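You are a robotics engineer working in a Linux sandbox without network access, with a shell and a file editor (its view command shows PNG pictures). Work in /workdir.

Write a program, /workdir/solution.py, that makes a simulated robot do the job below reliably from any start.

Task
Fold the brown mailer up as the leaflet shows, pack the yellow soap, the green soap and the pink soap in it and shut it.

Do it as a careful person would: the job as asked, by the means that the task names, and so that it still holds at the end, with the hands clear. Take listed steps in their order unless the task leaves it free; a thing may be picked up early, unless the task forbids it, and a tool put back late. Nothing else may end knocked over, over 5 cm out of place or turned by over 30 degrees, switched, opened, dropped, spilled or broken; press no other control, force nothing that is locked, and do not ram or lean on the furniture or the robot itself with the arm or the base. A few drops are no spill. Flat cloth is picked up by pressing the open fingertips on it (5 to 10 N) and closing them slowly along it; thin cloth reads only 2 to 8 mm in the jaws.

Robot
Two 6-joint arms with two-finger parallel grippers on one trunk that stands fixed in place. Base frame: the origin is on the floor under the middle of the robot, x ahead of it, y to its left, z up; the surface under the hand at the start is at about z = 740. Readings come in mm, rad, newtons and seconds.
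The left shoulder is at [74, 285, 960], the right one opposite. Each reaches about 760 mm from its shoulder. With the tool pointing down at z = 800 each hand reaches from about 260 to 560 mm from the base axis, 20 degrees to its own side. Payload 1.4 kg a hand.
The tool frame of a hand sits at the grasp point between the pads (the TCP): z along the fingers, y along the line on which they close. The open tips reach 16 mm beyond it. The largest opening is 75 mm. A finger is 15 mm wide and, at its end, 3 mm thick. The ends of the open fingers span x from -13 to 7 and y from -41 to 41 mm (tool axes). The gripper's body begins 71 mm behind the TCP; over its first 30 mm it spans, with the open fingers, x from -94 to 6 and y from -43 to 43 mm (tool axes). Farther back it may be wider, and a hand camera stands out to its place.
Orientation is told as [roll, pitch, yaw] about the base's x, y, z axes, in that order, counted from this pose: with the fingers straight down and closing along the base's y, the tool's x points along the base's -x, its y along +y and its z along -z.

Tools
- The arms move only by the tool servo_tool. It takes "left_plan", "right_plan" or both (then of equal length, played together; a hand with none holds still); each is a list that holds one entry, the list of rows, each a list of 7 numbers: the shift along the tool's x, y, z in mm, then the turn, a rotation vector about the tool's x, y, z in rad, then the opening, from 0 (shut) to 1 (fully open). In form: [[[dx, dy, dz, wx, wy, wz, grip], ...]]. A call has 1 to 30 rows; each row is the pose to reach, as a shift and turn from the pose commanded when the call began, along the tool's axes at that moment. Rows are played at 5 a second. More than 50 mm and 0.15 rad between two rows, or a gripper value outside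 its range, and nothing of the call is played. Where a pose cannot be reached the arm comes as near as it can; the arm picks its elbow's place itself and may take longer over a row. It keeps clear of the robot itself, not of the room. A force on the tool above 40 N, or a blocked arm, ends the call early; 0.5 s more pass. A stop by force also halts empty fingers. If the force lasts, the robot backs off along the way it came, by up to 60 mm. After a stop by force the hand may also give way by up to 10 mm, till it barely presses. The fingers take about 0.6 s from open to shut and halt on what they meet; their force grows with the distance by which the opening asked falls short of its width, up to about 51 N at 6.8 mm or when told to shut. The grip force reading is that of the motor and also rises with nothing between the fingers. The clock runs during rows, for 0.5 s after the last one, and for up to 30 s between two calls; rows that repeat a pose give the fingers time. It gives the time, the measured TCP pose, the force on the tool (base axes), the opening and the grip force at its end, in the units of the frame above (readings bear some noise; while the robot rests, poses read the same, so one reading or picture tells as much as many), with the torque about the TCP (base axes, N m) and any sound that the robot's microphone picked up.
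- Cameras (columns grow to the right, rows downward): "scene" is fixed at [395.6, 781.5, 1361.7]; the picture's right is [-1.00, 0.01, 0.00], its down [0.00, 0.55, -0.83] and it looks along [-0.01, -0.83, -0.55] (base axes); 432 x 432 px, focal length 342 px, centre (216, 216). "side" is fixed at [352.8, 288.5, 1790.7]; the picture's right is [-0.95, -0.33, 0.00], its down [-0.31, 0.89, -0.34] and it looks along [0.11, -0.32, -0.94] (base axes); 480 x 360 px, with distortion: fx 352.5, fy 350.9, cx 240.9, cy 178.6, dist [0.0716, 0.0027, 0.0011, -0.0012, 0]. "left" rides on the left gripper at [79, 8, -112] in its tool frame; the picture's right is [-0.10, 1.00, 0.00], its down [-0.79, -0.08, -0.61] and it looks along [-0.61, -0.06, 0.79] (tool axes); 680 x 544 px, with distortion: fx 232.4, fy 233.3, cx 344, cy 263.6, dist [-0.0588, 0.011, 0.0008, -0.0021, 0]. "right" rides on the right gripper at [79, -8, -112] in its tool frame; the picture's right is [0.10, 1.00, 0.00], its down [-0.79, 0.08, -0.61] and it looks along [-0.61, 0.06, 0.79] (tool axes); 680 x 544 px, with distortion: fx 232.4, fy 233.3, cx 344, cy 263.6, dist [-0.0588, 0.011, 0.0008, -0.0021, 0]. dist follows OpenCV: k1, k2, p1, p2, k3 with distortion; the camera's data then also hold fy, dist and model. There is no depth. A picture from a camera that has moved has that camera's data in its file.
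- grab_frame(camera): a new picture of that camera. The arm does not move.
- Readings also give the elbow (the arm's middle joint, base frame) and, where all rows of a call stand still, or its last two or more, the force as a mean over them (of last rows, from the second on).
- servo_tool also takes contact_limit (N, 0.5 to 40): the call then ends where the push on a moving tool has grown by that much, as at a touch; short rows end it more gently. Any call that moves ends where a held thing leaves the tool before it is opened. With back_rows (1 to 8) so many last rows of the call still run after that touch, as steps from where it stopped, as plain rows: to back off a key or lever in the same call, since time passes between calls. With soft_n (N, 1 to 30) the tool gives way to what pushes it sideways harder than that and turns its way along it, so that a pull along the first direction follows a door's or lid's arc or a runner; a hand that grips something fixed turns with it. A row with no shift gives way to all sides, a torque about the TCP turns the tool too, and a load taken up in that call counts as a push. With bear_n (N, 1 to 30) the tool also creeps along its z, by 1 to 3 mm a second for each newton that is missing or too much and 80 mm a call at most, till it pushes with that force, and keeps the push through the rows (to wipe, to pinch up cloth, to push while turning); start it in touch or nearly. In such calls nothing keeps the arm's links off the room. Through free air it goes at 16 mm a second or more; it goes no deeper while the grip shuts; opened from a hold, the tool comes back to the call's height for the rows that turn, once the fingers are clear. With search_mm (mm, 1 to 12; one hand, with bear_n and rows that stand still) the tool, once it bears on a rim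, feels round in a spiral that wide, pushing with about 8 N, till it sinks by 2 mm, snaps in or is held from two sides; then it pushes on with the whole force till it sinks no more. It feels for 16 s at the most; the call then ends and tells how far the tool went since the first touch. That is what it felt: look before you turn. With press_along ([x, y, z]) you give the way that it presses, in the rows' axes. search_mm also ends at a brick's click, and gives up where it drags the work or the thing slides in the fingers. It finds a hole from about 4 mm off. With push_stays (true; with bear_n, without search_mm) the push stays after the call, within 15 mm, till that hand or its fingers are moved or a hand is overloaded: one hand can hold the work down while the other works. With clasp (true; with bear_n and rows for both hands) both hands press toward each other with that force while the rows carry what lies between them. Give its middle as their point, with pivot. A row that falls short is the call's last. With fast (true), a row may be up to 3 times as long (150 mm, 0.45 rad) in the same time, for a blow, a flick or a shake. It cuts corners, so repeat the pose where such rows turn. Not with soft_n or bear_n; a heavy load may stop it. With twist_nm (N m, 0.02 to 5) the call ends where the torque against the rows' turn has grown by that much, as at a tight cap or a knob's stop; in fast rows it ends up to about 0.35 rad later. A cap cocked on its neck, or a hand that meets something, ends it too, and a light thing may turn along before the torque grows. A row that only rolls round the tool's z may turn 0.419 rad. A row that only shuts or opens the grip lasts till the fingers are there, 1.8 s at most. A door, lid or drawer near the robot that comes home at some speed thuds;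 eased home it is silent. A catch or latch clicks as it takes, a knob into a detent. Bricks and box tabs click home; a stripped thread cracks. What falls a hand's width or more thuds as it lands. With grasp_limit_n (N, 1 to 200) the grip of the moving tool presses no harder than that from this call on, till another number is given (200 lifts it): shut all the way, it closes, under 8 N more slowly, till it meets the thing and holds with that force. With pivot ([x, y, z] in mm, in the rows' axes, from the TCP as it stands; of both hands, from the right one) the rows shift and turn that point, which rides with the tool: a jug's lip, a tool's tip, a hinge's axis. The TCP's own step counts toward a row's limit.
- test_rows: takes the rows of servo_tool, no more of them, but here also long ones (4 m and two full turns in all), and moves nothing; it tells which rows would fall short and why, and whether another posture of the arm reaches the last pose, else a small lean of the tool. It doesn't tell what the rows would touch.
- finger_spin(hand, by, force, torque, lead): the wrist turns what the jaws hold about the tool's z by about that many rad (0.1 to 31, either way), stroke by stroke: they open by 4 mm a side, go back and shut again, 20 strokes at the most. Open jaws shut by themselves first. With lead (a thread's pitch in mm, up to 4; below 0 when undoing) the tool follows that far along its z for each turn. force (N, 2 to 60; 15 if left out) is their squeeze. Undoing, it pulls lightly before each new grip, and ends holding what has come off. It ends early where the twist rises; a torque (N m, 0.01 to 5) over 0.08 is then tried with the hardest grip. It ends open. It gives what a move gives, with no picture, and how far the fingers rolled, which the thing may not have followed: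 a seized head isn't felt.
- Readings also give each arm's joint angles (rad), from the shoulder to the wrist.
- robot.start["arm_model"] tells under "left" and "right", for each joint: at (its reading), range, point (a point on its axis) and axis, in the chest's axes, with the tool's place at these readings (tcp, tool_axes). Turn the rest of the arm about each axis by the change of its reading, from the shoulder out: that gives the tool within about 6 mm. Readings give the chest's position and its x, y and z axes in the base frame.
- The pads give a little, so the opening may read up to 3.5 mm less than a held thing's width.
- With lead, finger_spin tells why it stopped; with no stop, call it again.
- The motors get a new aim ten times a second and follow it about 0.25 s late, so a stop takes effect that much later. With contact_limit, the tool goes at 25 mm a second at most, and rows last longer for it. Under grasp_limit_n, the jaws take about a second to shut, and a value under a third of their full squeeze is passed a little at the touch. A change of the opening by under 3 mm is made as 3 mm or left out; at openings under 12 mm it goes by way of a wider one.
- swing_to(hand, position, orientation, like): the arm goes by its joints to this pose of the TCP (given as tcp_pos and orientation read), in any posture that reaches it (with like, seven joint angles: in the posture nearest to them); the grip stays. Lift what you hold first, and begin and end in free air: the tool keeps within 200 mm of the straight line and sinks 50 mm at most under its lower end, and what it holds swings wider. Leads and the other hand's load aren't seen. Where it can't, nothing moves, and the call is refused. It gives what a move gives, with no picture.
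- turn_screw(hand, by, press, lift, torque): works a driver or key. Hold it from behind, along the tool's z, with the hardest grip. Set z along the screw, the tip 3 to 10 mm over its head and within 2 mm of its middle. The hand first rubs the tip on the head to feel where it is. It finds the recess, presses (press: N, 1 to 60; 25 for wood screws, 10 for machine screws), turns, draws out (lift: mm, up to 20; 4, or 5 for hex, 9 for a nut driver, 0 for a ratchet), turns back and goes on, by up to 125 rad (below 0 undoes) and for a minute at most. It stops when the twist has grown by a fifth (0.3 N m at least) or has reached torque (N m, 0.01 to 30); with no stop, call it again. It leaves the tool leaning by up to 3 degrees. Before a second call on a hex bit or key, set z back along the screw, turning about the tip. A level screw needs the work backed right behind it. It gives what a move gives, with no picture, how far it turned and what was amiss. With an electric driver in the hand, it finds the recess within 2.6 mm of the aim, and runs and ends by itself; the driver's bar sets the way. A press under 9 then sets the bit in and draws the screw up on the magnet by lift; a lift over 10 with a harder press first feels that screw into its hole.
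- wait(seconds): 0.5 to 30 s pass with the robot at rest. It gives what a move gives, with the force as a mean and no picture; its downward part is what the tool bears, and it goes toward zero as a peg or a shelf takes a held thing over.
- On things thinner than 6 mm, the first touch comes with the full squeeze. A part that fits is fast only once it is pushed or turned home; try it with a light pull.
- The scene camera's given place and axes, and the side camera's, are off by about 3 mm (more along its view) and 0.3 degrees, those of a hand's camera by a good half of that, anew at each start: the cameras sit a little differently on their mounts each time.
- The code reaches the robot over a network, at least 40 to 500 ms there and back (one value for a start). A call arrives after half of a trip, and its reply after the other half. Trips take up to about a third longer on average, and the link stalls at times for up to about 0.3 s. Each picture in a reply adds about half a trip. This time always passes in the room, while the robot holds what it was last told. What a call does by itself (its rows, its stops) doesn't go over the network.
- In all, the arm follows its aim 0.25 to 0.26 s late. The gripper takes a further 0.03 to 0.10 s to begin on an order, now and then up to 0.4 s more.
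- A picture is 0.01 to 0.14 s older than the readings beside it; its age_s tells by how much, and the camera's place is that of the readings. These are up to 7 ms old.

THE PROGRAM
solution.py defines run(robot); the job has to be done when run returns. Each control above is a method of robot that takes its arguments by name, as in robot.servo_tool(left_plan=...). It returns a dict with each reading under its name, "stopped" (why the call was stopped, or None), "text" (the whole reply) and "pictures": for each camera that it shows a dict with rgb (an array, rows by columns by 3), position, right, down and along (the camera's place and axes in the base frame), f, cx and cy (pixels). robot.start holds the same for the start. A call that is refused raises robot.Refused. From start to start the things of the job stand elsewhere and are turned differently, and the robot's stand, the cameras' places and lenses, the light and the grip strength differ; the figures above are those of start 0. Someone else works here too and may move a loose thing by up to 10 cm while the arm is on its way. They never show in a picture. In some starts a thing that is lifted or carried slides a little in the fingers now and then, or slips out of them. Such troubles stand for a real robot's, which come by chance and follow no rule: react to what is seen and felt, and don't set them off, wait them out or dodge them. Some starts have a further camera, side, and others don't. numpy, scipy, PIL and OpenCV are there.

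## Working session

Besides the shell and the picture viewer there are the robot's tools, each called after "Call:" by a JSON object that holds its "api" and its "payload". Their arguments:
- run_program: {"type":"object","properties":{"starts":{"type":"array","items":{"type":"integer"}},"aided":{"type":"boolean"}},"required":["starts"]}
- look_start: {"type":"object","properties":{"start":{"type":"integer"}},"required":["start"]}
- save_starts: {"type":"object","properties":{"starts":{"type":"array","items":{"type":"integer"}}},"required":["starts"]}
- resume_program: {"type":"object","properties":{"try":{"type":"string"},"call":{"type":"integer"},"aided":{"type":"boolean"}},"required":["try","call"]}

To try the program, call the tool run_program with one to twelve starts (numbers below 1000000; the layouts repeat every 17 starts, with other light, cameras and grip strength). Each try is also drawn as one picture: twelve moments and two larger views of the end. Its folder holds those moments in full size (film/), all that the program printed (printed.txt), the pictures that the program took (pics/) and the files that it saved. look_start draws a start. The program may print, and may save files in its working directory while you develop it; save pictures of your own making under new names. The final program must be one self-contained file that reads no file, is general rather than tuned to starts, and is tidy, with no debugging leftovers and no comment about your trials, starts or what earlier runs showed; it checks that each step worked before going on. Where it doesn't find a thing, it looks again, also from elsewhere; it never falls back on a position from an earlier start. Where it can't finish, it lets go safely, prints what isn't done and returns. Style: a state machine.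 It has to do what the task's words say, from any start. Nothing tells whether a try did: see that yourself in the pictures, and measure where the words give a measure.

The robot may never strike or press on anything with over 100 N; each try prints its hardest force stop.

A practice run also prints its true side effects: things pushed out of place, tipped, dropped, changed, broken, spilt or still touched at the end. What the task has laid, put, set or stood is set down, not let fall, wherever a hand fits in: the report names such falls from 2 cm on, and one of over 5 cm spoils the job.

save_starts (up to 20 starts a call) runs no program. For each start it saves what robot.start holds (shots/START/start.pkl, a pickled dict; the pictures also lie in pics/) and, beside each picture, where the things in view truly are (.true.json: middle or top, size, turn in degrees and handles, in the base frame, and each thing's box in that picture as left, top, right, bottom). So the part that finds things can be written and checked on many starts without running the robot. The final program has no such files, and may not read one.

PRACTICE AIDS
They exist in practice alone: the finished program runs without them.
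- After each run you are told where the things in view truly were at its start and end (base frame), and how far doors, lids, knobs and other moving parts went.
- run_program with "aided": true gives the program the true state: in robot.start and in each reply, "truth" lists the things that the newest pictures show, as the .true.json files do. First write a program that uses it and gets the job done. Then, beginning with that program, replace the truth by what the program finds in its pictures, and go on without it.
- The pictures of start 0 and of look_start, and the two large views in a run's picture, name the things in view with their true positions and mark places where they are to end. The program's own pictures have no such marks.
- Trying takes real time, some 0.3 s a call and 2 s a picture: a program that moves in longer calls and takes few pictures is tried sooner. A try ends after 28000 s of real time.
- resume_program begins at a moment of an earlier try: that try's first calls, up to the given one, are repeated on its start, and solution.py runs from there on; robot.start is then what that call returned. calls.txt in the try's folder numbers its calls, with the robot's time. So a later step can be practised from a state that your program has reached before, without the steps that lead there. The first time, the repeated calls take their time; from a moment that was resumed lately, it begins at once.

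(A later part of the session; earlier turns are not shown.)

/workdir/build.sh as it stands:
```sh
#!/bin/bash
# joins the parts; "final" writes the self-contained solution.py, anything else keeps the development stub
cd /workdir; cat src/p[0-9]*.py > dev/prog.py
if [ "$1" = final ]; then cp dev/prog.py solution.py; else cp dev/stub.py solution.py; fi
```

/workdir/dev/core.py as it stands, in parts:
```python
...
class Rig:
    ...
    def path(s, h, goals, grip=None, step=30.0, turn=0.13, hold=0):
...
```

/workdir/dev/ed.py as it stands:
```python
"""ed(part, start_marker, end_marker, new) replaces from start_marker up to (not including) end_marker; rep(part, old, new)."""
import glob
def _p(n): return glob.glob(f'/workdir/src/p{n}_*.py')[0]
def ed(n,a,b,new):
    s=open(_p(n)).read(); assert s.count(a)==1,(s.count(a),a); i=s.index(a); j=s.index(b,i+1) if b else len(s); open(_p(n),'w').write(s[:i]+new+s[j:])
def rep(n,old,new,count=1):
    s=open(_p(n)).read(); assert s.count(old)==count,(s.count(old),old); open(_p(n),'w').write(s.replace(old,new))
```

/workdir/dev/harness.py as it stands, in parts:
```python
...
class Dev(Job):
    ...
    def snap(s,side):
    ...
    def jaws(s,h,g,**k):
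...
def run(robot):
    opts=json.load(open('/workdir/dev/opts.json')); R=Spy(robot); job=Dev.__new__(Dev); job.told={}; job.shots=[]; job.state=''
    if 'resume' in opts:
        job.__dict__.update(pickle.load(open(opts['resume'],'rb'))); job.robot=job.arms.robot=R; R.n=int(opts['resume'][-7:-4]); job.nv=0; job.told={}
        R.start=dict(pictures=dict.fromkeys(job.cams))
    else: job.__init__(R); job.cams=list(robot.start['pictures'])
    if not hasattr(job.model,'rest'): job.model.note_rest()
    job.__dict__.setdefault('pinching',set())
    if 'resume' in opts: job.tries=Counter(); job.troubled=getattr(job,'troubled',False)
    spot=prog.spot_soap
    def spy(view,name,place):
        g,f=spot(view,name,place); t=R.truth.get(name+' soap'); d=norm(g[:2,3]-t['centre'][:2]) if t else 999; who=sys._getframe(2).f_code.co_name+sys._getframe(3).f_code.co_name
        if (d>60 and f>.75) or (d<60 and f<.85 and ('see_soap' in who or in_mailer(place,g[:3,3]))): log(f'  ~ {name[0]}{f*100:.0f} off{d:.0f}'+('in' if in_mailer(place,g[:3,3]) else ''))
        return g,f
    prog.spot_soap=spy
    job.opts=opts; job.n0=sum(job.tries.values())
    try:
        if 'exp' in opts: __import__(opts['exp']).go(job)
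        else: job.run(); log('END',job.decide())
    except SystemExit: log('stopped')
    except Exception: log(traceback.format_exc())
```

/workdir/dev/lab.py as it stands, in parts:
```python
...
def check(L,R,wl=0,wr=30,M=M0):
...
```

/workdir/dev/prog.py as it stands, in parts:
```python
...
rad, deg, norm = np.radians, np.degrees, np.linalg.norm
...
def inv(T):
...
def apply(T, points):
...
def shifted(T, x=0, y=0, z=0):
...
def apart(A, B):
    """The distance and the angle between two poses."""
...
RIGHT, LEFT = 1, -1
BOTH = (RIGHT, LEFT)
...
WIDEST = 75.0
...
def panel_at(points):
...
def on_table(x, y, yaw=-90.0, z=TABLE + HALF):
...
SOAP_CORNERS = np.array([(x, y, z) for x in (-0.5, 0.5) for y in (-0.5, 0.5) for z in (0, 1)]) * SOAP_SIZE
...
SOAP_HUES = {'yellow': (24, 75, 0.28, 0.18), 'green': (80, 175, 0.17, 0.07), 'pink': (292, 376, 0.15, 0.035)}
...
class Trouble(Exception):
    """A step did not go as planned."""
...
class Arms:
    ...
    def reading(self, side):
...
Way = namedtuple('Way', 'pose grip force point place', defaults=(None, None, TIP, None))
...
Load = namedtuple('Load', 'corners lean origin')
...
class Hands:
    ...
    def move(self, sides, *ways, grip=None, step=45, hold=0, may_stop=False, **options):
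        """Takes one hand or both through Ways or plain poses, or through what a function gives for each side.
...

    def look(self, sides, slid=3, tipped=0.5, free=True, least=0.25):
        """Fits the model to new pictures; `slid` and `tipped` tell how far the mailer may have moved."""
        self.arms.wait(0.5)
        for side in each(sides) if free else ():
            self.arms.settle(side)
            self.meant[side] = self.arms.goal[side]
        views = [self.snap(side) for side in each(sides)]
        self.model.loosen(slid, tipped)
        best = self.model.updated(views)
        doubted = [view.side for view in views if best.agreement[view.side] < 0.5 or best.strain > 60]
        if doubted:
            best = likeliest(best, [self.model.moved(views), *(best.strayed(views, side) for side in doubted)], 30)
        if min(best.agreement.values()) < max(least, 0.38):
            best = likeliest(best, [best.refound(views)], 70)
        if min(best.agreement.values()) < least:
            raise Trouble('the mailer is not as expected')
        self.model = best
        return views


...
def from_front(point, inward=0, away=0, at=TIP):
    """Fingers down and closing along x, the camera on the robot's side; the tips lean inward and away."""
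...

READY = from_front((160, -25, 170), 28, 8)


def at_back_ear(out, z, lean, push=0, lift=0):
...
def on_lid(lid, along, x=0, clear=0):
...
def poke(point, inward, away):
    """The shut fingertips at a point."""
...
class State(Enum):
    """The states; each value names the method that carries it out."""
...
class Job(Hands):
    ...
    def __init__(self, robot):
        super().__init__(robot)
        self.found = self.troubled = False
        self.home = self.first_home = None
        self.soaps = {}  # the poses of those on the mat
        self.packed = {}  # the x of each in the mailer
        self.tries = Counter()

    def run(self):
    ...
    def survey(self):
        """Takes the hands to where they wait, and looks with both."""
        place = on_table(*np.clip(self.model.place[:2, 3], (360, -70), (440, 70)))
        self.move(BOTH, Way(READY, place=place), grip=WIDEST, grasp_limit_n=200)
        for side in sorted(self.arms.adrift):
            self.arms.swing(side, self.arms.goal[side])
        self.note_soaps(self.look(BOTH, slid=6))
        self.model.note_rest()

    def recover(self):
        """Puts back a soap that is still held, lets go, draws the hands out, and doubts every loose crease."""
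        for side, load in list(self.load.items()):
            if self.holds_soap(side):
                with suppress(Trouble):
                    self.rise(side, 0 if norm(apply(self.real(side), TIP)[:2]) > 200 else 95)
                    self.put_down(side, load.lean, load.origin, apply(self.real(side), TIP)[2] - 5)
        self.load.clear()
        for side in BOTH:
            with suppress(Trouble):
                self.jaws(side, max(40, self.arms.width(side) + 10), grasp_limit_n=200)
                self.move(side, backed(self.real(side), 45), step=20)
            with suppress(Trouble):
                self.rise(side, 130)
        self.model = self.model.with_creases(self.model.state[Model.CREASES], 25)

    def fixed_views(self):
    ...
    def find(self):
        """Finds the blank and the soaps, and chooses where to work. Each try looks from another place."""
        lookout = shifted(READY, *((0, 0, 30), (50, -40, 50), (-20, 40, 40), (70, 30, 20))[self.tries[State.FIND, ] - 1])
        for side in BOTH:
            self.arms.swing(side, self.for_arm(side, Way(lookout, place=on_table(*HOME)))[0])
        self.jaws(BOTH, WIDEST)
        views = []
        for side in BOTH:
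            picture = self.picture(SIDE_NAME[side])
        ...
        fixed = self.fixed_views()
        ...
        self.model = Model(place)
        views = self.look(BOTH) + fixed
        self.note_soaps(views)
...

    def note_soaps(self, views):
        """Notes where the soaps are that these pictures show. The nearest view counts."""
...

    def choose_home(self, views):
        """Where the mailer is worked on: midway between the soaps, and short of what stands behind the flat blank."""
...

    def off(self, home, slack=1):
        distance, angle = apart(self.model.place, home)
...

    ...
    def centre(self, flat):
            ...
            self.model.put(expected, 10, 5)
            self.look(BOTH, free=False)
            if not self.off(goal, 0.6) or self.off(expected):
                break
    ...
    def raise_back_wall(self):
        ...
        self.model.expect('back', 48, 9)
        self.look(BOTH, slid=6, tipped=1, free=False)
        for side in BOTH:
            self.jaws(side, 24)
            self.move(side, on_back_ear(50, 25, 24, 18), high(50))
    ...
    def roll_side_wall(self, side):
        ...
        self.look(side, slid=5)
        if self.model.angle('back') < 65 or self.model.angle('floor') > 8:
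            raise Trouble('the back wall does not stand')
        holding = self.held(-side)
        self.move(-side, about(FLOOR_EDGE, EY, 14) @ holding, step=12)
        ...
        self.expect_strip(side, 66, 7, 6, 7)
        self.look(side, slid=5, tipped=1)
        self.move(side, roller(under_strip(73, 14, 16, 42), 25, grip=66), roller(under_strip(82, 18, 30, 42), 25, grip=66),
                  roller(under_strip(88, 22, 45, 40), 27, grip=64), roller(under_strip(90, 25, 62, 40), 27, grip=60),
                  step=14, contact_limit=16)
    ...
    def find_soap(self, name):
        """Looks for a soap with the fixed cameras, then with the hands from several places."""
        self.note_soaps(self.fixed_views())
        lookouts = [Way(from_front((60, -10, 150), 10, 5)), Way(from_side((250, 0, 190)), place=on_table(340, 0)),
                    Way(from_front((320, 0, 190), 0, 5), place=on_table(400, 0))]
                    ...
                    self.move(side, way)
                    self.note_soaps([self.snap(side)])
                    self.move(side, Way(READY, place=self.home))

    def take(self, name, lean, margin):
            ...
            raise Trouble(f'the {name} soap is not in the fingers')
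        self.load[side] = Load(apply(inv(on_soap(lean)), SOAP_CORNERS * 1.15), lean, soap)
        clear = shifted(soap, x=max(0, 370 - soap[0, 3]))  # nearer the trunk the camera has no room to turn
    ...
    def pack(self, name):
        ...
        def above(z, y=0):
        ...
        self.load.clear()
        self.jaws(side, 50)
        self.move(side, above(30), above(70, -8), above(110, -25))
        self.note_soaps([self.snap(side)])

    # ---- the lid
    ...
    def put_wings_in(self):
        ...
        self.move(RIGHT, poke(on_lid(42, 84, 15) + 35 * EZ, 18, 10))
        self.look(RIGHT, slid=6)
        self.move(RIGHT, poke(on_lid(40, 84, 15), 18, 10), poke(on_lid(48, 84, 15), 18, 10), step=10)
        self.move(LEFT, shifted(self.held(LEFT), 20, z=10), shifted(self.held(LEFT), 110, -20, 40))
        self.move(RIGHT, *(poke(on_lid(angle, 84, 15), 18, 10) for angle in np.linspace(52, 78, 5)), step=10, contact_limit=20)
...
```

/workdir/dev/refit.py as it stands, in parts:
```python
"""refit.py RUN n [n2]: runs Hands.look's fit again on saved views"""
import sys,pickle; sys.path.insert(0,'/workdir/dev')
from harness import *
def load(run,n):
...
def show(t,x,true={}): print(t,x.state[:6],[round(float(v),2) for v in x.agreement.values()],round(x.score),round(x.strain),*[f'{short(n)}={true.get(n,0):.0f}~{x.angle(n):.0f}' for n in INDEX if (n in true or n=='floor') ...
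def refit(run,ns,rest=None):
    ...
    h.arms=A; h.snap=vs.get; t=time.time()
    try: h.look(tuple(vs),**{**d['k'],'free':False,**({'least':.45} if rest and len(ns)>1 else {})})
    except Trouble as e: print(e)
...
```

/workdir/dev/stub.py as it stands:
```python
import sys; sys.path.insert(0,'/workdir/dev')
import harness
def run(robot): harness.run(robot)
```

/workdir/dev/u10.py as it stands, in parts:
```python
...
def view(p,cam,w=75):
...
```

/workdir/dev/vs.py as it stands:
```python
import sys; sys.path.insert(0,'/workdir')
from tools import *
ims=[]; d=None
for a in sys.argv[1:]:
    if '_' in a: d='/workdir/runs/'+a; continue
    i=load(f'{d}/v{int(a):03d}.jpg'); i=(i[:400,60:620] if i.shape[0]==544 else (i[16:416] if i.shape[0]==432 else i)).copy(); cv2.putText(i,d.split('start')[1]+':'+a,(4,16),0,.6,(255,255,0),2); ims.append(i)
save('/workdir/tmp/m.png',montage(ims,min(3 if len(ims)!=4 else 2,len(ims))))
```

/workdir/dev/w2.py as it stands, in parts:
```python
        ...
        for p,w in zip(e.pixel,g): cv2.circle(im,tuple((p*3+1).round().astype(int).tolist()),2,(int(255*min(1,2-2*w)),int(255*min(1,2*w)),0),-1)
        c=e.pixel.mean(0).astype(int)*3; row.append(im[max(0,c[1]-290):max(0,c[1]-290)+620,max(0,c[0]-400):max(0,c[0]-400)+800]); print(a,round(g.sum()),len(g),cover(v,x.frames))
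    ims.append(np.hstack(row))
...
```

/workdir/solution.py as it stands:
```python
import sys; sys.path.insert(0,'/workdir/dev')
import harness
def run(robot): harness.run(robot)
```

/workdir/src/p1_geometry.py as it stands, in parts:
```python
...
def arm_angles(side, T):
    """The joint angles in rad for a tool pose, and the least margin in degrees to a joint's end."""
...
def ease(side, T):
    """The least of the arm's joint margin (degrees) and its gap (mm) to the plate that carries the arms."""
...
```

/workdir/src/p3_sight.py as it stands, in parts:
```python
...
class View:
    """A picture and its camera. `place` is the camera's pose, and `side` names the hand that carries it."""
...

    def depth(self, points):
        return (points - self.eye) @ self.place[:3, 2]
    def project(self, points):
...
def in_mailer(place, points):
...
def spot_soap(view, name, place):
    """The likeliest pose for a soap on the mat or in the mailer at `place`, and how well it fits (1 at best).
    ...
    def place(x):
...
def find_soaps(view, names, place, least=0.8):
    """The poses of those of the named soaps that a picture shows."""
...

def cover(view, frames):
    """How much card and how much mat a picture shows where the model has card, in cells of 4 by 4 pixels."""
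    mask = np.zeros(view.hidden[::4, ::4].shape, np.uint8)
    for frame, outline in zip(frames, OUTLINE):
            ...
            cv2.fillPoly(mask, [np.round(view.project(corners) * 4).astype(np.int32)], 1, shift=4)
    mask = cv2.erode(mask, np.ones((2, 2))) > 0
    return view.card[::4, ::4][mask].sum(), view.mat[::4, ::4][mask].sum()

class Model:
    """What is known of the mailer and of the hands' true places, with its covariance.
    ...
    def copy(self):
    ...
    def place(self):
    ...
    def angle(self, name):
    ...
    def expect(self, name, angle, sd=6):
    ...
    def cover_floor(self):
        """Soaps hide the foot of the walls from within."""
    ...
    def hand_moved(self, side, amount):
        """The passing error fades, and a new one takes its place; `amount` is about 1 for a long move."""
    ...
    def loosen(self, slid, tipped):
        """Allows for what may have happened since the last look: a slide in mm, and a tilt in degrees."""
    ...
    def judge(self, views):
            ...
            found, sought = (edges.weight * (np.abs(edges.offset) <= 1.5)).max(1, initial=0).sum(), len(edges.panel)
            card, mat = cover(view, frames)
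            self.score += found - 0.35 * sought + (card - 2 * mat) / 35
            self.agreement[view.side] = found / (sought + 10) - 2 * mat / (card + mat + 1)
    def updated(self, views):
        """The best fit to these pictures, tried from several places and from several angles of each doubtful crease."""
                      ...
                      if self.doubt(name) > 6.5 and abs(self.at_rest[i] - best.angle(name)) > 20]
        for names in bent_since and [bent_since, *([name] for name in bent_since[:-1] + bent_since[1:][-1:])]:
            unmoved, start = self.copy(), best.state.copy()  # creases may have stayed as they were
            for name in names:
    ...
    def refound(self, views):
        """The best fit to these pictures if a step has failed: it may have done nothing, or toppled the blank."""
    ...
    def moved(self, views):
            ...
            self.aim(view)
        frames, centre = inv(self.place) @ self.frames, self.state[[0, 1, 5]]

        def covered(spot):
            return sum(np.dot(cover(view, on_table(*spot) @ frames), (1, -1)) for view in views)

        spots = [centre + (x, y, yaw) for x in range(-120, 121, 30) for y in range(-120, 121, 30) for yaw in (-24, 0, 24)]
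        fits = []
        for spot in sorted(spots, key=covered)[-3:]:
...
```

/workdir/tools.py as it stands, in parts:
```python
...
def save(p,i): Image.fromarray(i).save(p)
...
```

```bash
cd /workdir && export OMP_NUM_THREADS=1; cat > /tmp/d1.py <<'E'
import sys; sys.path.insert(0,'/workdir/dev')
from refit import *
run='119_start1010'
for ns in ([87,88],[86]):
    L=[load(run,n) for n in ns]; d=L[0][0]; views=[v for _,v in L]
    o=load(run,80)[0]['after']; m=d['before'].copy(); m.rest=o.state.copy(),o.spread.copy(); m.loosen(6,.5)
    show('rest',o,d['true'])
    b=m.updated(views); show('upd',b,d['true'])
    r=b.refound(views); show('ref',r,d['true'])
    t=o.copy(); t.put(on_table(*d['box']['centre'][:2],d['box']['yaw']),3,2)
    for n,a in d['true'].items():
        if n not in t.locked: t.expect(n,a)
    t.hand_moved(1,3); t.hand_moved(-1,3)
    show('true',t.updated(views),d['true'])
E
python3 /tmp/d1.py; python3 dev/vs.py 119_start1010 86 87 88 81
```

```text
rest [386.9  12.8 741.4  -0.1  -0.1 -90.8] [0.8, 0.68] 400 3 lid=14~-1 wL=70~59
upd [233.1  -7.  741.4  -0.   -0.1 -89.8] [0.33, 0.33] 62 12 lid=14~59 tuck=60~43 wL=70~91 wR=67~93
ref [233.2  -6.9 741.4  -0.   -0.1 -89.8] [0.32, 0.32] 67 0 lid=14~59 tuck=60~43 wL=70~91 wR=67~93
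true [406.9  59.4 741.4  -0.1  -0.2 -96.3] [0.75, 0.72] 398 2
rest [386.9  12.8 741.4  -0.1  -0.1 -90.8] [0.8, 0.68] 400 3 lid=24~-1 tuck=84~58 wL=123~59 wR=84~63
upd [396.9  12.6 741.4   0.1   0.2 -94.8] [-0.45] -15 14 tuck=84~53 wL=123~91 wR=84~93
ref [246.4  -8.4 741.4   0.1   0.2 -89.8] [0.62] 93 0 lid=24~-23 tuck=84~48 wL=123~59 wR=84~64
true [407.4  60.3 741.3  -0.1  -0.1 -96.3] [0.75] 130 1
```

View /workdir/tmp/m.png

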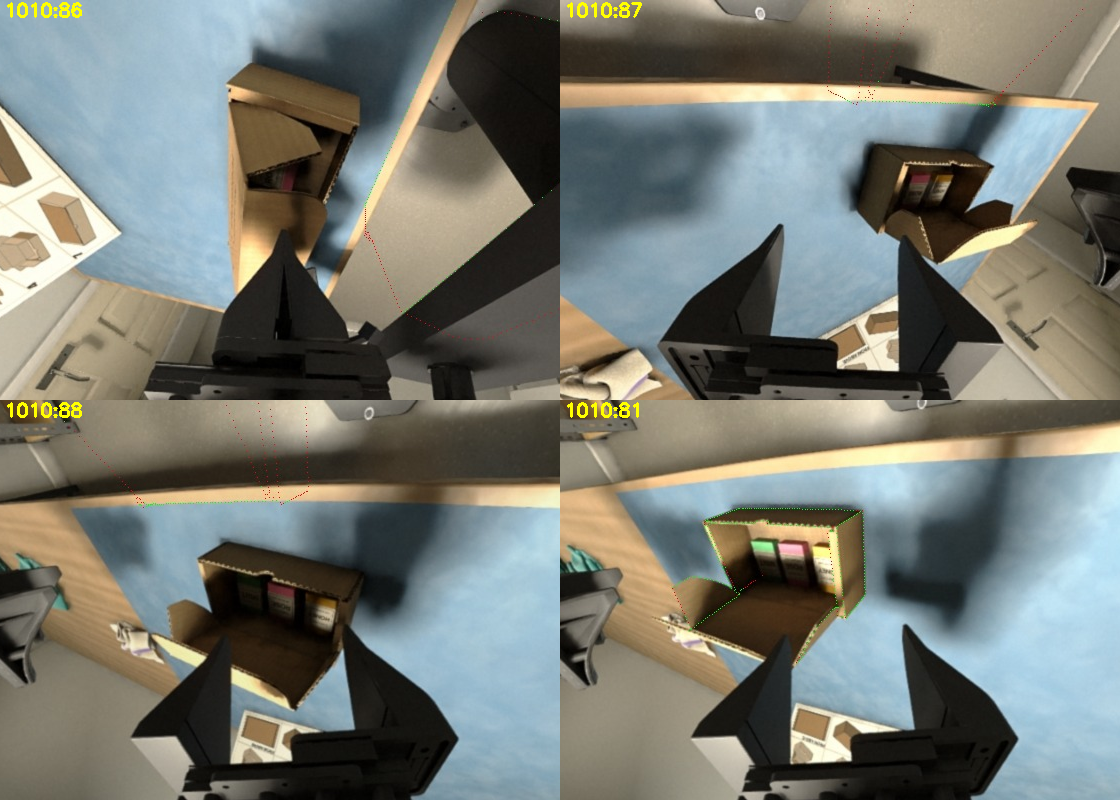

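```bash
cd /workdir && cat > /tmp/e3.py <<'E'
import sys; sys.path.insert(0,'/workdir/dev')
from ed import *
rep(3,"""    def depth(self, points):""","""    def card_on_mat(self):
        \"\"\"The card within the mat's outline; beyond that, wood and flooring look much the same.\"\"\"
        patches = cv2.findNonZero(cv2.morphologyEx(self.mat.astype(np.uint8), cv2.MORPH_OPEN, np.ones((15, 15))))
        if patches is None:
            return self.card
        return self.card & (cv2.fillConvexPoly(np.zeros_like(self.hidden), cv2.convexHull(patches), 1) > 0)

    def depth(self, points):""")
ed(3,"def cover(view, frames):","    mask = np.zeros","""def silhouette(view, frames):
    \"\"\"Where the model has card in a picture, in cells of 4 by 4 pixels.\"\"\"
""")
ed(3,"    mask = cv2.erode(mask, np.ones((2, 2))) > 0","class Model","""    return cv2.erode(mask, np.ones((2, 2))) > 0


""")
rep(3,"""            card, mat = cover(view, frames)
""","""            cells = silhouette(view, frames)
            card, mat = view.card[::4, ::4][cells].sum(), view.mat[::4, ::4][cells].sum()
""")
ed(3,"        frames, centre = inv(self.place) @ self.frames","        spots = [centre","""        frames, centre = inv(self.place) @ self.frames, self.state[[0, 1, 5]]
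        gains = [(1.0 * view.card_on_mat() - view.mat)[::4, ::4] for view in views]

        def covered(spot):
            return sum(gain[silhouette(view, on_table(*spot) @ frames)].sum() for view, gain in zip(views, gains))

""")
rep(4,"free=True, least=0.25):","free=True, least=0.25, farthest=40):")
rep(4,"""        self.model = best
""","""        if apart(best.place, self.model.place)[0] > farthest:
            raise Trouble('the mailer has moved')
        self.model = best
""")
ed(6,"        place = on_table(*np.clip(self.model.place[:2, 3], (360, -70)","        for side in sorted(self.arms.adrift)","""        place, tries = on_table(*np.clip(self.model.place[:2, 3], (360, -70), (440, 70))), self.tries[State.RECOVER, ]
        self.move(BOTH, Way(LOOKOUTS[tries - 1] if tries > 1 else READY, place=place), grip=WIDEST, grasp_limit_n=200)
""")
rep(6,"self.note_soaps(self.look(BOTH, slid=6))","self.note_soaps(self.look(BOTH, slid=6, least=0.46 - 0.03 * tries, farthest=np.inf))")
rep(6,"""        lookout = shifted(READY, *((0, 0, 30), (50, -40, 50), (-20, 40, 40), (70, 30, 20))[self.tries[State.FIND, ] - 1])
""","""        lookout = LOOKOUTS[self.tries[State.FIND, ] - 1]
""")
rep(5,"""READY = from_front((160, -25, 170), 28, 8)
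""","""READY = from_front((160, -25, 170), 28, 8)
LOOKOUTS = [shifted(READY, *shift) for shift in ((0, 0, 30), (50, -40, 50), (-20, 40, 40), (70, 30, 20))]
""")
rep(6,"views = self.look(BOTH) + fixed","views = self.look(BOTH, farthest=np.inf) + fixed")
rep(6,"""            self.look(BOTH, free=False)
""","""            self.look(BOTH, free=False, farthest=80)
""")
rep(6,"""        self.load.clear()
        for side in BOTH:
            with suppress""","""        self.load.clear()
        self.pinching.clear()
        for side in BOTH:
            with suppress""")
rep(6,"""    def off(self, home, slack=1):""","""    def check(self, name, least):
        \"\"\"Raises Trouble unless the last look has shown a crease bent this far, on a floor that lies flat.\"\"\"
        if self.model.angle(name) < least or self.model.angle('floor') > 8:
            raise Trouble(f'the crease {name} is not bent as it should be')

    def off(self, home, slack=1):""")
rep(6,"""        if self.model.angle('back') < 65 or self.model.angle('floor') > 8:
            raise Trouble('the back wall does not stand')
""","""        self.check('back', 65)
""")
rep(6,"""        self.look(side, slid=5, tipped=1)
""","""        self.look(side, slid=5, tipped=1)
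        self.check(('outer', side), 45)
""")
rep(6,"""        self.look(BOTH, slid=6, tipped=1, free=False)
""","""        self.look(BOTH, slid=6, tipped=1, free=False)
        self.check('back', 30)
""")
rep(6,"""        self.look(RIGHT, slid=6)
        self.move(RIGHT, poke(on_lid(40""","""        self.look(RIGHT, slid=6)
        self.check('lid', 30)
        self.move(RIGHT, poke(on_lid(40""")
ed(3,"        for names in bent_since and","            unmoved, start","""        for names in [[name] for name in bent_since] + [bent_since] * (len(bent_since) > 1):
""")
E
python3 /tmp/e3.py; ./build.sh; sed -i "s/{'least':.45}/{'least':.45,'farthest':999}/" dev/refit.py; sed -i 's/,cover(v,x.frames))/)/' dev/w2.py
export OMP_NUM_THREADS=1; (python3 dev/refit.py 119_start1010 86@80 87,88@80; python3 dev/refit.py 119_start1009 56 57) > /tmp/a.txt & (python3 dev/refit.py 113_start16 64,65@58;  python3 dev/refit.py 109_start11 89,90@82) > /tmp/b.txt; wait; cat /tmp/a.txt /tmp/b.txt
grep -h "put_wings_in" runs/11[689]_*/log.txt | grep -v "L\[" | grep -o "lid=[0-9~]*" | tr '\n' ' '
```

```text
the mailer has moved
4s true [407.0, 59.0, 741.0] -97.0 tilt 0 | [386.2  13.4 741.5   0.    0.  -90.8] [0.62, 0.56] 380 2 lid=24~42 tuck=84~55 wL=123~91 wR=84~93
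16s true [407.0, 59.0, 741.0] -97.0 tilt 0 | [406.3  59.6 741.5  -0.   -0.1 -96.2] [0.75, 0.73] 405 1
3s true [377.0, 9.0, 741.0] -90.0 tilt 0 | [380.3  13.3 741.7  -0.1   0.  -90.1] [0.42] 156 6 back=50~84
1s true [377.0, 9.0, 741.0] -91.0 tilt 0 | [378.7  14.6 741.7  -0.2   0.1 -90.6] [0.67] 280 3
64s true [432.0, -66.0, 774.0] -83.0 tilt 38 | [421.1 -65.8 741.6   0.   -0.1 -81.8] [0.8, 0.83] 593 0 floor=0~38 tR=-1~7
17s true [431.0, 52.0, 741.0] -105.0 tilt 0 | [ 430.7   52.6  741.6    0.3   -0.1 -104.3] [0.72, 0.68] 387 1 tL=95~82 iL=85~98
lid=39 lid=44 lid=39 lid=33 lid=41 lid=40 lid=45 lid=41 lid=41 lid=42 lid=42 lid=41 lid=40 lid=42 lid=43 lid=24~19 lid=45 lid=44 lid=42 lid=44 lid=41 lid=43 lid=41 lid=41 lid=43 
```

```bash
cd /workdir && sed -i "s/self.check('lid', 30)/self.check('lid', 27)/" src/p6_job.py && ./build.sh && grep -A40 "== PACK" runs/119_start1018/log.txt | cut -c1-170 | awk '/CREASE_WINGS/{exit}1'; python3 - <<'E'
import sys,pickle,glob; sys.path.insert(0,'/workdir/dev')
from harness import *
for f in sorted(glob.glob('/workdir/runs/119_start1018/s*.pkl'))[10:]:
    d=pickle.load(open(f,'rb')); print(f[-8:],{k:round(v) for k,v in d['packed'].items()},{k:v[:2,3] for k,v in d['soaps'].items()})
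E
```

```text
== PACK ['yellow'] call 256 t=413
  pack  v59 L[45  0 92] lag16 jump2 ag72 st3 box(389,19,-92) tuck=-0~5
     > 271 stopped in row 7 (left hand): the force on the tool changed by as much as was asked; the commanded pose now lies on the row's line, as far along as the tool go
  survey  v60 R[159 -24 169] lag1 jump3 v61 L[161 -38 170] lag2 jump7 ag78/70 st3 box(394,19,-92)
== PACK ['green'] call 280 t=450
  pack  v62 R[ 51 -11  81] lag2 jump2 ag82 st4 box(394,19,-92)
  ~ g0 off9in
  survey  v63 R[162 -17 172] lag1 jump1 v64 L[160 -30 172] lag1 jump2 ag79/70 st4 box(394,19,-92)
  ~ g79 off5in
== PACK ['pink'] call 302 t=484
  pack  v65 R[-53 -10  78] lag1 jump3 ag78 st4 box(394,19,-92)
     > 317 stopped in row 6 (right hand): the force on the tool changed by as much as was asked; the commanded pose now lies on the row's line, as far along as the tool g
  survey  v66 R[162 -17 173] lag1 jump3 v67 L[158 -30 169] lag2 jump2 ag79/71 st3 box(394,19,-92)
s220.pkl {} {'pink': array([ 547. , -258.6]), 'yellow': array([410.6, 374.4]), 'green': array([ 441.3, -283.9])}
s256.pkl {} {'pink': array([ 547. , -258.6]), 'yellow': array([409.6, 373.5]), 'green': array([ 439.1, -283.6])}
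s280.pkl {'yellow': -19} {'pink': array([ 550.4, -273.4]), 'green': array([ 439.7, -284.1])}
s302.pkl {'yellow': -19, 'green': 54} {'pink': array([ 556.2, -278.3])}
s326.pkl {'yellow': -19, 'green': 54, 'pink': -55} {}
s343.pkl {'yellow': -19, 'green': 54, 'pink': -55} {}
s358.pkl {'yellow': -19, 'green': 54, 'pink': -55} {}
s380.pkl {'yellow': -19, 'green': 54, 'pink': -55} {}
s412.pkl {'yellow': -19, 'green': 54, 'pink': -55} {}
```

```bash
cd /workdir && python3 dev/vs.py 119_start1018 59 61 65 67; grep -n "^2[5-7][0-9] " runs/119_start1018/calls.txt | cut -c1-200 | sed -n 8,26p
```

```text
257:257 418.6 s servo_tool
258:258 419.7 s wait
259:259 419.8 s grab_frame
260:260 421.2 s servo_tool
261:261 422.3 s wait
262:262 422.4 s grab_frame
263:263 425.6 s servo_tool
264:264 426.7 s wait
265:265 426.8 s grab_frame
266:266 430.9 s servo_tool
267:267 432.1 s servo_tool
268:268 435.7 s servo_tool
269:269 436.8 s wait
270:270 436.9 s grab_frame
271:271 441.7 s servo_tool
272:272 443.0 s servo_tool
273:273 444.2 s servo_tool
274:274 444.3 s grab_frame
275:275 447.7 s servo_tool
```

View /workdir/tmp/m.png

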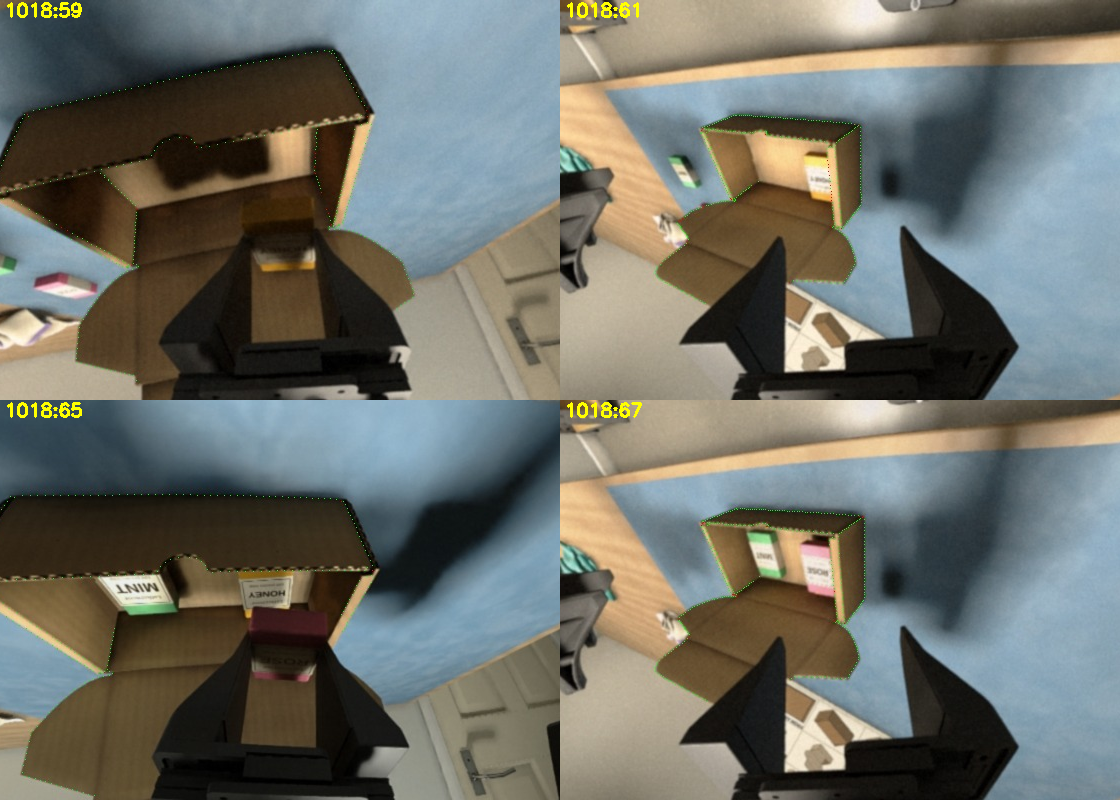

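```bash
cd /workdir && grep -H "^  pack" runs/11[689]_*/log.txt | sed 's/runs.//; s/.log.txt: *pack//' | awk '{print $1,$3,$4,$5,$6,$7}' | grep -v "lag[0-3]" | head -20; sed -n '/== PACK/,$p' runs/119_start1018/log.txt | head -3; python3 - <<'E'
import sys,pickle,glob; sys.path.insert(0,'/workdir/dev')
from harness import *
for r in sorted(glob.glob('/workdir/runs/11[689]_*')):
    f=sorted(glob.glob(r+'/s*.pkl'))[-1]; d=pickle.load(open(f,'rb')); print(r[-8:],{k[0]:round(v) for k,v in d['packed'].items()},end='; ')
E
```

```text
116_start16 L[48 -4 86] lag9 jump3
116_start8 L[48 -8 79] lag4 jump4
119_start1009 R[ 51 -16 80] lag4
119_start1011 R[ 48 -11 79] lag5
119_start1013 R[ -4 -10 76] lag4
119_start1017 R[51 -9 76] lag5 jump3
119_start1019 L[ 49 -12 76] lag5
119_start1019 R[ 53 -14 75] lag4
== PACK ['yellow'] call 256 t=413
  pack  v59 L[45  0 92] lag16 jump2 ag72 st3 box(389,19,-92) tuck=-0~5
     > 271 stopped in row 7 (left hand): the force on the tool changed by as much as was asked; the commanded pose now lies on the row's line, as far along as the tool got
6_start0 {'y': -56, 'g': 54, 'p': -3}; _start11 {'y': -57, 'g': 53, 'p': -8}; _start12 {'y': -48, 'g': 47, 'p': -1}; _start16 {'y': -59, 'g': 49, 'p': 2}; 6_start4 {'y': -61, 'g': 49, 'p': -7}; 6_start5 {'y': -50, 'g': 55, 'p': -5}; 6_start6 {'y': -52, 'g': 54, 'p': -6}; 6_start8 {'y': -60, 'g': 57, 'p': -6}; tart1003 {'y': -47, 'g': 54, 'p': -6}; tart1004 {'y': -49, 'g': 53, 'p': -7}; tart1005 {'y': -49, 'g': 50, 'p': -5}; tart1006 {'y': -48, 'g': 47, 'p': -6}; tart1007 {'y': -61, 'g': 50, 'p': -6}; tart1008 {'y': -54, 'g': 58, 'p': -8}; tart1009 {'y': -55, 'g': 50, 'p': 2}; tart1010 {'y': -50, 'g': 55, 'p': 2}; tart1011 {'y': -62, 'g': 57, 'p': 0}; tart1012 {'y': -51, 'g': 50, 'p': -10}; tart1013 {'y': -48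, 'g': 56, 'p': -7}; tart1014 {'y': -60, 'g': 48, 'p': 5}; tart1015 {'y': -48, 'g': 61, 'p': -6}; tart1016 {'y': -50, 'g': 48, 'p': -6}; tart1017 {'y': -60, 'g': 55, 'p': 0}; tart1018 {'y': -19, 'g': 54, 'p': -55}; tart1019 {'y': -30, 'g': 48, 'p': 0}; 
```

```bash
cd /workdir && sed -n '/^def arm_angles/,$p' src/p1_geometry.py | head -120; python3 - <<'E'
import sys,pickle,glob; sys.path.insert(0,'/workdir/dev')
from refit import *
for run,n in (('119_start1018',59),('119_start1018',62),('119_start1018',65)):
    d,v=load(run,n); print(np.degrees(arm_angles(v.side,v.reading)[0]), ease(v.side,v.reading), v.reading[:3,3], d['after'].state[Model.STEADY[v.side]])
E
```

```text
def arm_angles(side, T):
    """The joint angles in rad for a tool pose, and the least margin in degrees to a joint's end."""
    x, z = T[:3, 0], T[:3, 2]
    wrist = apply(T, WRIST) - vec(60, -300 * side, 960)
    azimuth = np.arctan2(wrist[1], wrist[0])
    radial, across = vec(np.cos(azimuth), np.sin(azimuth), 0), vec(-np.sin(azimuth), np.cos(azimuth), 0)
    last = unit(vec(z @ radial, z[2]))
    out, high = np.hypot(wrist[0], wrist[1]) - 20 - 74 * last[0], wrist[2] - 74 * last[1]
    upper, lower, kink = 264.0, np.hypot(245, 60), np.arctan2(60, 245)
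    far = np.clip(np.hypot(out, high), 60, upper + lower - 0.01)
    q2 = np.pi / 2 - np.arctan2(high, out) - np.arccos((upper ** 2 + far ** 2 - lower ** 2) / (2 * upper * far))
    q3 = np.pi + kink - np.arccos((upper ** 2 + lower ** 2 - far ** 2) / (2 * upper * lower))
    q4 = (1.5 * np.pi - q2 - q3 - np.arctan2(last[1], last[0])) % (2 * np.pi) - np.pi
    normal = last[1] * radial - last[0] * EZ
    roll = np.arctan2(np.cross(normal, x) @ z, normal @ x)
    q = vec(side * azimuth, q2, q3, q4, np.pi / 2 - side * np.arcsin(np.clip(z @ across, -1, 1)), side * roll)
    return q, deg(min((q - JOINT_LOW).min(), (JOINT_HIGH - q).min(), q3 - kink - 0.05))


def arm_links(side, q):
    """The tool's pose at these joint angles, and the places of the elbow, the forearm's end and the wrist."""
    radial = vec(np.cos(q[0]), side * np.sin(q[0]), 0)

    def way(angle):
        return np.cos(angle) * radial + np.sin(angle) * EZ

    a1, a2, a3 = np.pi / 2 - np.cumsum(q[1:4])
    elbow = vec(60, -300 * side, 960) + 20 * radial + 264 * way(a1)
    knee = elbow + 245 * way(a2) + 60 * way(a2 + np.pi / 2)
    wrist = knee + 74 * way(a3)
    z = np.sin(q[4]) * way(a3) + side * np.cos(q[4]) * np.cross(EZ, radial)
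    return tool(wrist, z, rotv(z * side * q[5]) @ -way(a3 + np.pi / 2), WRIST), elbow, knee, wrist


def arm_bent(side, T, change):
    """The tool's pose when the joints turn by `change` (rad) from where they are at T."""
    q = arm_angles(side, T)[0]
    return arm_links(side, q + change)[0] @ inv(arm_links(side, q)[0]) @ T


def arm_rates(side, T, point):
    """For a radian at each joint, how far this point of the tool moves, and about what axis the tool turns."""
    q = arm_angles(side, T)[0]
    here, *nudged = (arm_links(side, q + step)[0] for step in 0.001 * np.eye(7, 6, -1))
    return (np.array([apply(N, point) - apply(here, point) for N in nudged]) * 1000,
            np.array([logr(N[:3, :3] @ here[:3, :3].T) for N in nudged]) * 1000)


def arm_give(side, T, force, point):
    """How far (rad) the soft joints must be overdriven for this point of the tool to push with this force."""
    return arm_rates(side, T, point)[0] @ force / JOINT_STIFFNESS


def within_reach(side, T):
    """The pose with the same grasp point, leaned as far as the joints' ends make it."""
    for _ in range(8):
        q = arm_angles(side, T)[0]
        allowed = np.clip(q, JOINT_LOW + 0.03, JOINT_HIGH - 0.03)
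        if norm(q - allowed) < 0.002:
            break
        T = pose(arm_links(side, allowed)[0][:3, :3], T[:3, 3])
    return T


def on_the_way(side, A, B, t):
    """A pose between A and B: the grasp point goes straight, and a wide turn goes the way that the joints allow."""
    T = between(A, B, t)
    if t < 1 and apart(A, B)[1] > 40:
        qa, qb = arm_angles(side, A)[0], arm_angles(side, B)[0]
        T[:3, :3] = arm_links(side, qa + t * (qb - qa))[0][:3, :3]
    return T


def ease(side, T):
    """The least of the arm's joint margin (degrees) and its gap (mm) to the plate that carries the arms."""
    q, margin = arm_angles(side, T)
    _, _, knee, wrist = arm_links(side, q)
    motor = wrist + 66 * unit(np.cross(np.cross(EZ, wrist - vec(60, -300 * side, 0)), knee - wrist))
    balls = np.array([knee, wrist, motor, *apply(T, [(88, -8 * side, -118), (-72, 45, -66), (-72, -45, -66)])])
    gaps = norm(np.maximum(np.abs(balls - (0, 0, 866)) - (146, 420, 26), 0), axis=1) - (53, 37, 37, 21, 22, 22)
    return min(margin, gaps.min())


def hand_parts(width):
    """Convex pieces of a gripper as corner points in its tool frame; the last one is the camera's boom."""
    def box(xs, ys, zs):
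        return np.array([(x, y, z) for x in xs for y in ys for z in zs], float)

    parts = []
    for s in (-1, 1):
        w = s * width / 2
        neck = box((-25.5, 6.8), (w, w + 7.2 * s), [-12])
        parts += [np.vstack([box((-3.5, 6.5), (w, w + 2.2 * s), [16.5]), box((-13, 6.6), (w, w + 4 * s), [6]), neck]),
                  np.vstack([neck, box((-55, 7), (w, w + 22 * s), [-47]), box((-62, 7), (w, w + 24 * s), [-60])]),
                  np.vstack([box((-55, -50), (w, w + 20 * s), [-46]), box((-94, -50), (w, w + 22 * s), (-58, -72))]),
                  box((-94, 7), (w - 30 * s, w + 25 * s), (-59, -73))]
    barrel = np.array([(31 * cos(a) - 44, 31 * sin(a), z) for a in range(0, 360, 30) for z in (-92, -215)])
    return parts + [box((-94, 7), (-44, 44), (-72, -92)), barrel, box((-20, 90), (-14, 14), (-124, -100))]


[ 44.2  24.2 107.   28.1 117.   40.3] 59.873193665666335 [384.4  54.2 852.6] [-0.3 -0.  -0.4  2.1 -1.8 -3.4  5.9  2.6 -1.5]
[ 47.2  33.1  94.6  39.6 115.2  43.7] 48.332158328094536 [374.  -24.4 840.1] [-0.2  0.3 -0.   1.   1.   0.6  1.5 -0.4  1.3]
[ 50.5  36.7  90.4  26.9 104.2  50.8] 61.03249647836263 [378.2  73.7 840.1] [-0.2  0.4 -0.1  1.1  0.9  0.5  1.7 -0.5  1.3]
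```

```bash
cd /workdir && for f in runs/1[01]*/log.txt; do awk -v f=$f '/^== /{st=$2" "$3} /TROUBLE/{print f, st, $0}' $f; done | grep -i "PACK\|MOVE_SOAP" | sed 's/runs.//; s/.log.txt//; s/!! TROUBLE Trouble//; s/; the commanded.*one//' | cut -c1-150; grep -n "def take" -A24 dev/prog.py | grep -n "self.move" | cut -c1-60;  grep -h -i "slip\|fell\|fall" runs/11[689]*/*.txt | grep -v "would fall" | sort | uniq -c | head
```

```text
107_start6 PACK ['green']   ('the green soap is not in the fingers') [1722, 1674]
109_start10 PACK ['green']   ('stopped in row 7 (right hand): the held thing left the tool') [1732, 57]
109_start9 MOVE_SOAP ['pink']   ('the pink soap is not where it was') [1713, 1665]
112_start10 PACK ['green']   ('stopped in row 7 (right hand): the held thing left the tool') [1756, 57]
113_start12 PACK ['yellow']   ('the yellow soap is not where it was') [1748, 1691]
113_start12 PACK ['yellow']   ('the yellow soap is not where it was') [1748, 1691]
113_start12 PACK ['yellow']   ('the yellow soap is not where it was') [1748, 1691]
113_start12 PACK ['yellow']   ('the yellow soap is not where it was') [1748, 1691]
113_start14 PACK ['green']   ('stopped in row 1 (right hand): the held thing left the tool') [1756, 57]
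113_start16 MOVE_SOAP ['yellow']   ('the yellow soap is not where it was') [1733, 1685]
113_start16 MOVE_SOAP ['yellow']   ('the yellow soap is not where it was') [1733, 1685]
113_start16 MOVE_SOAP ['yellow']   ('the yellow soap is not where it was') [1733, 1685]
113_start16 MOVE_SOAP ['yellow']   ('the yellow soap is not where it was') [1733, 1685]
113_start9 PACK ['yellow']   ('the yellow soap is not where it was') [1748, 1685]
116_start5 PACK ['yellow']   ('the yellow soap lies elsewhere now') [1793, 1731]
116_start6 PACK ['yellow']   ('the yellow soap has moved') [1793, 1736]
118_start1005 PACK ['green']   ('stopped in row 4 (right hand): the held thing left the tool') [1793, 1743]
119_start1009 PACK ['yellow']   ('the yellow soap lies elsewhere now') [1815, 1753]
119_start1009 PACK ['green']   ('stopped in row 7 (right hand): the held thing left the tool') [1823, 57]
119_start1009 PACK ['green']   ('the green soap is not where it was') [1815, 1757]
119_start1015 PACK ['yellow']   ('stopped in row 9 (left hand): the held thing left the tool') [1823, 57]
119_start1017 PACK ['yellow']   ('the yellow soap lies elsewhere now') [1815, 1753]
119_start1017 MOVE_SOAP ['yellow']   ('stopped in row 1 (left hand): the held thing left the tool') [1802, 1808]
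6:1792-            self.move(side, Way(on_soap(lean, z, y), 
12:1798-        self.move(side, Way(on_soap(lean), place=soa
15:1801-        self.move(side, self.held(side), grip=0, hol
21:1807-        self.move(side, *(Way(on_soap(lean, CARRY), 
```

```bash
cd /workdir && cat > /tmp/e4.py <<'E'
import sys; sys.path.insert(0,'/workdir/dev')
from ed import *
ed(6,"    def note_soaps(self, views):","    def choose_home","""    def note_soaps(self, views, least=0.8):
        \"\"\"Notes where the soaps are that these pictures show. The nearest view counts.\"\"\"
        place, names = self.model.place, SOAP_HUES.keys() - self.packed.keys()
        seen = [(norm(soap[:3, 3] - view.eye) * (1 if view.side else 0.4), name, soap)
                for view in views for name, soap in find_soaps(view, names, place, least).items()]
        for _, name, soap in sorted(seen, key=lambda item: -item[0]):
            spot = apply(inv(place), soap[:3, 3])
            if not (in_mailer(place, soap[:3, 3]) if self.model.locked else panel_at(spot) != 255):
                self.soaps[name] = soap
            elif name == self.lifted and name not in self.soaps and self.model.locked:  # it has slipped and fallen in
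                self.note_packed(name, spot[0])

    def note_packed(self, name, x):
        self.packed[name] = x
        self.model.cover_floor()

""")
rep(6,"""        self.packed = {}  # the x of each in the mailer
""","""        self.packed = {}  # the x of each in the mailer
        self.lifted = None  # the last one that was in a hand
""")
rep(6,"""        self.load[side] = Load(""","""        self.lifted = name
        self.load[side] = Load(""")
rep(6,"""        self.jaws(side, 50)
        self.move(side, above(30), above(70, -8), above(110, -25))
        self.note_soaps([self.snap(side)])
""","""        self.jaws(side, 50)
        self.note_packed(name, 53 * slot * side)
        self.move(side, above(30), above(70, -8), above(110, -25))
""")
rep(6,"""        self.note_soaps(self.fixed_views())
        lookouts""","""        least = 0.85 - 0.06 * self.tries[State.FIND_SOAP, name]
        self.note_soaps(self.fixed_views())
        lookouts""")
rep(6,"""                    self.note_soaps([self.snap(side)])
                    self.move(side, Way(READY""","""                    self.note_soaps([self.snap(side)], least)
                    self.move(side, Way(READY""")
E
python3 /tmp/e4.py; ./build.sh; sed -i "s/job.__dict__.setdefault('pinching',set())/job.__dict__.setdefault('pinching',set()); job.__dict__.setdefault('lifted',None)/" dev/harness.py; grep -B3 -A3 "off218" runs/119_start1015/log.txt | cut -c1-150; grep -H "off[0-9]\{2,3\}" runs/11[689]*/log.txt | grep -v "off[1-5][0-9]\b" | grep -v "off[1-5][0-9]in" | sed 's/runs.//; s/.log.txt//' | tr '\n' ';'
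```

```text
  find  v0 R[231 -15 204] lag2 jump11 v1 L[ 90 -88 193] lag3 jump12 ag85/89 st6 box(425,59,-103)
  survey  v2 R[161  12 169] lag2 jump1 v3 L[151 -59 172] lag2 jump2 ag88/87 st2 box(425,59,-103)
== MOVE_SOAP ['green'] call 14 t=17
  ~ y83 off218
  ~ g78 off4
     > 31 stopped in row 4 (right hand): the force on the tool changed by as much as was asked; the commanded pose now lies on the row's line, as far 
  survey  v4 R[161  11 171] lag1 jump1 v5 L[151 -58 169] lag2 jump1 ag88/88 st0 box(425,59,-103)
119_start1015:  ~ y83 off218;
```

```bash
cd /workdir && ls runs/119_start1015/pics | head -24 | tr '\n' ' '; cat dev/pics.py | head -20; grep -n "grab" runs/119_start1015/calls.txt | head -12 | tr '\n' ' '
```

```text
000_left.json 000_left.png 000_right.json 000_right.png 000_scene.json 000_scene.png 000_side.json 000_side.png 004_right.json 004_right.png 005_left.json 005_left.png 006_scene.json 006_scene.png 007_side.json 007_side.png 009_right.json 009_right.png 010_left.json 010_left.png 014_right.json 014_right.png 015_left.json 015_left.png import sys; sys.path.insert(0,'/workdir')
from tools import *
d='/workdir/runs/'+sys.argv[1]; ims=[]
for a in sys.argv[2:]:
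    f=glob.glob(f'{d}/pics/{int(a):03d}_*.png')[0]; i=load(f); i=(i[:400,60:620] if i.shape[0]==544 else (i[16:416] if i.shape[0]==432 else i)).copy(); cv2.putText(i,f.split('/')[-1][:-4],(4,16),0,.6,(255,255,0),2); ims.append(i)
save('/workdir/tmp/m.png',montage(ims,min(3 if len(ims)!=4 else 2,len(ims))))
4:4 3.7 s grab_frame 5:5 4.2 s grab_frame 6:6 4.6 s grab_frame 7:7 5.0 s grab_frame 9:9 8.1 s grab_frame 10:10 8.5 s grab_frame 13:13 17.2 s grab_frame 14:14 17.8 s grab_frame 15:15 21.4 s grab_frame 16:16 21.8 s grab_frame 17:17 22.3 s grab_frame 18:18 22.7 s grab_frame 
```

```bash
cd /workdir && cat > /tmp/d2.py <<'E'
import sys,json,glob; sys.path.insert(0,'/workdir/dev')
from harness import *
ims=[]
for f in sorted(glob.glob('/workdir/runs/119_start1015/pics/*.png'))[10:26]:
    j=json.load(open(f[:-4]+'.json')); j['rgb']=np.array(Image.open(f).convert('RGB')); v=View(j)
    g,s=spot_soap(v,'yellow',on_table(425,59,-103)); print(f[-14:],g[:2,3],round(s,2))
    if s>.8 and not ims or (s>.8 and norm(g[:2,3]-g0)>100):
        if not ims: g0=g[:2,3]
        im=j['rgb'].copy(); cv2.polylines(im,[cv2.convexHull(v.project(apply(g,SOAP_CORNERS)).astype(np.int32))],True,(255,0,0)); ims.append(cv2.resize(im,(600,480)))
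Image.fromarray(np.hstack(ims[:2])).save('/workdir/tmp/m.png')
E
python3 /tmp/d2.py
```

```text
/014_right.png [378. 322.] 0.98
s/015_left.png [369. 355.] 0.99
/016_scene.png [375. 367.] 1.0
s/017_side.png [465. 187.] 0.59
/018_right.png [378. 322.] 0.97
s/019_left.png [369. 355.] 0.99
/023_right.png [738. 115.] 0.34
/026_right.png [513.  82.] 0.3
/030_right.png [ 708. -443.] 0.38
/039_right.png [717.  88.] 0.41
/045_right.png [378. 322.] 0.98
s/046_left.png [369. 355.] 0.99
/050_right.png [450. 190.] 0.95
s/051_left.png [465. 145.] 0.92
/056_right.png [378.  88.] 0.7
s/057_left.png [375. 112.] 0.67
```

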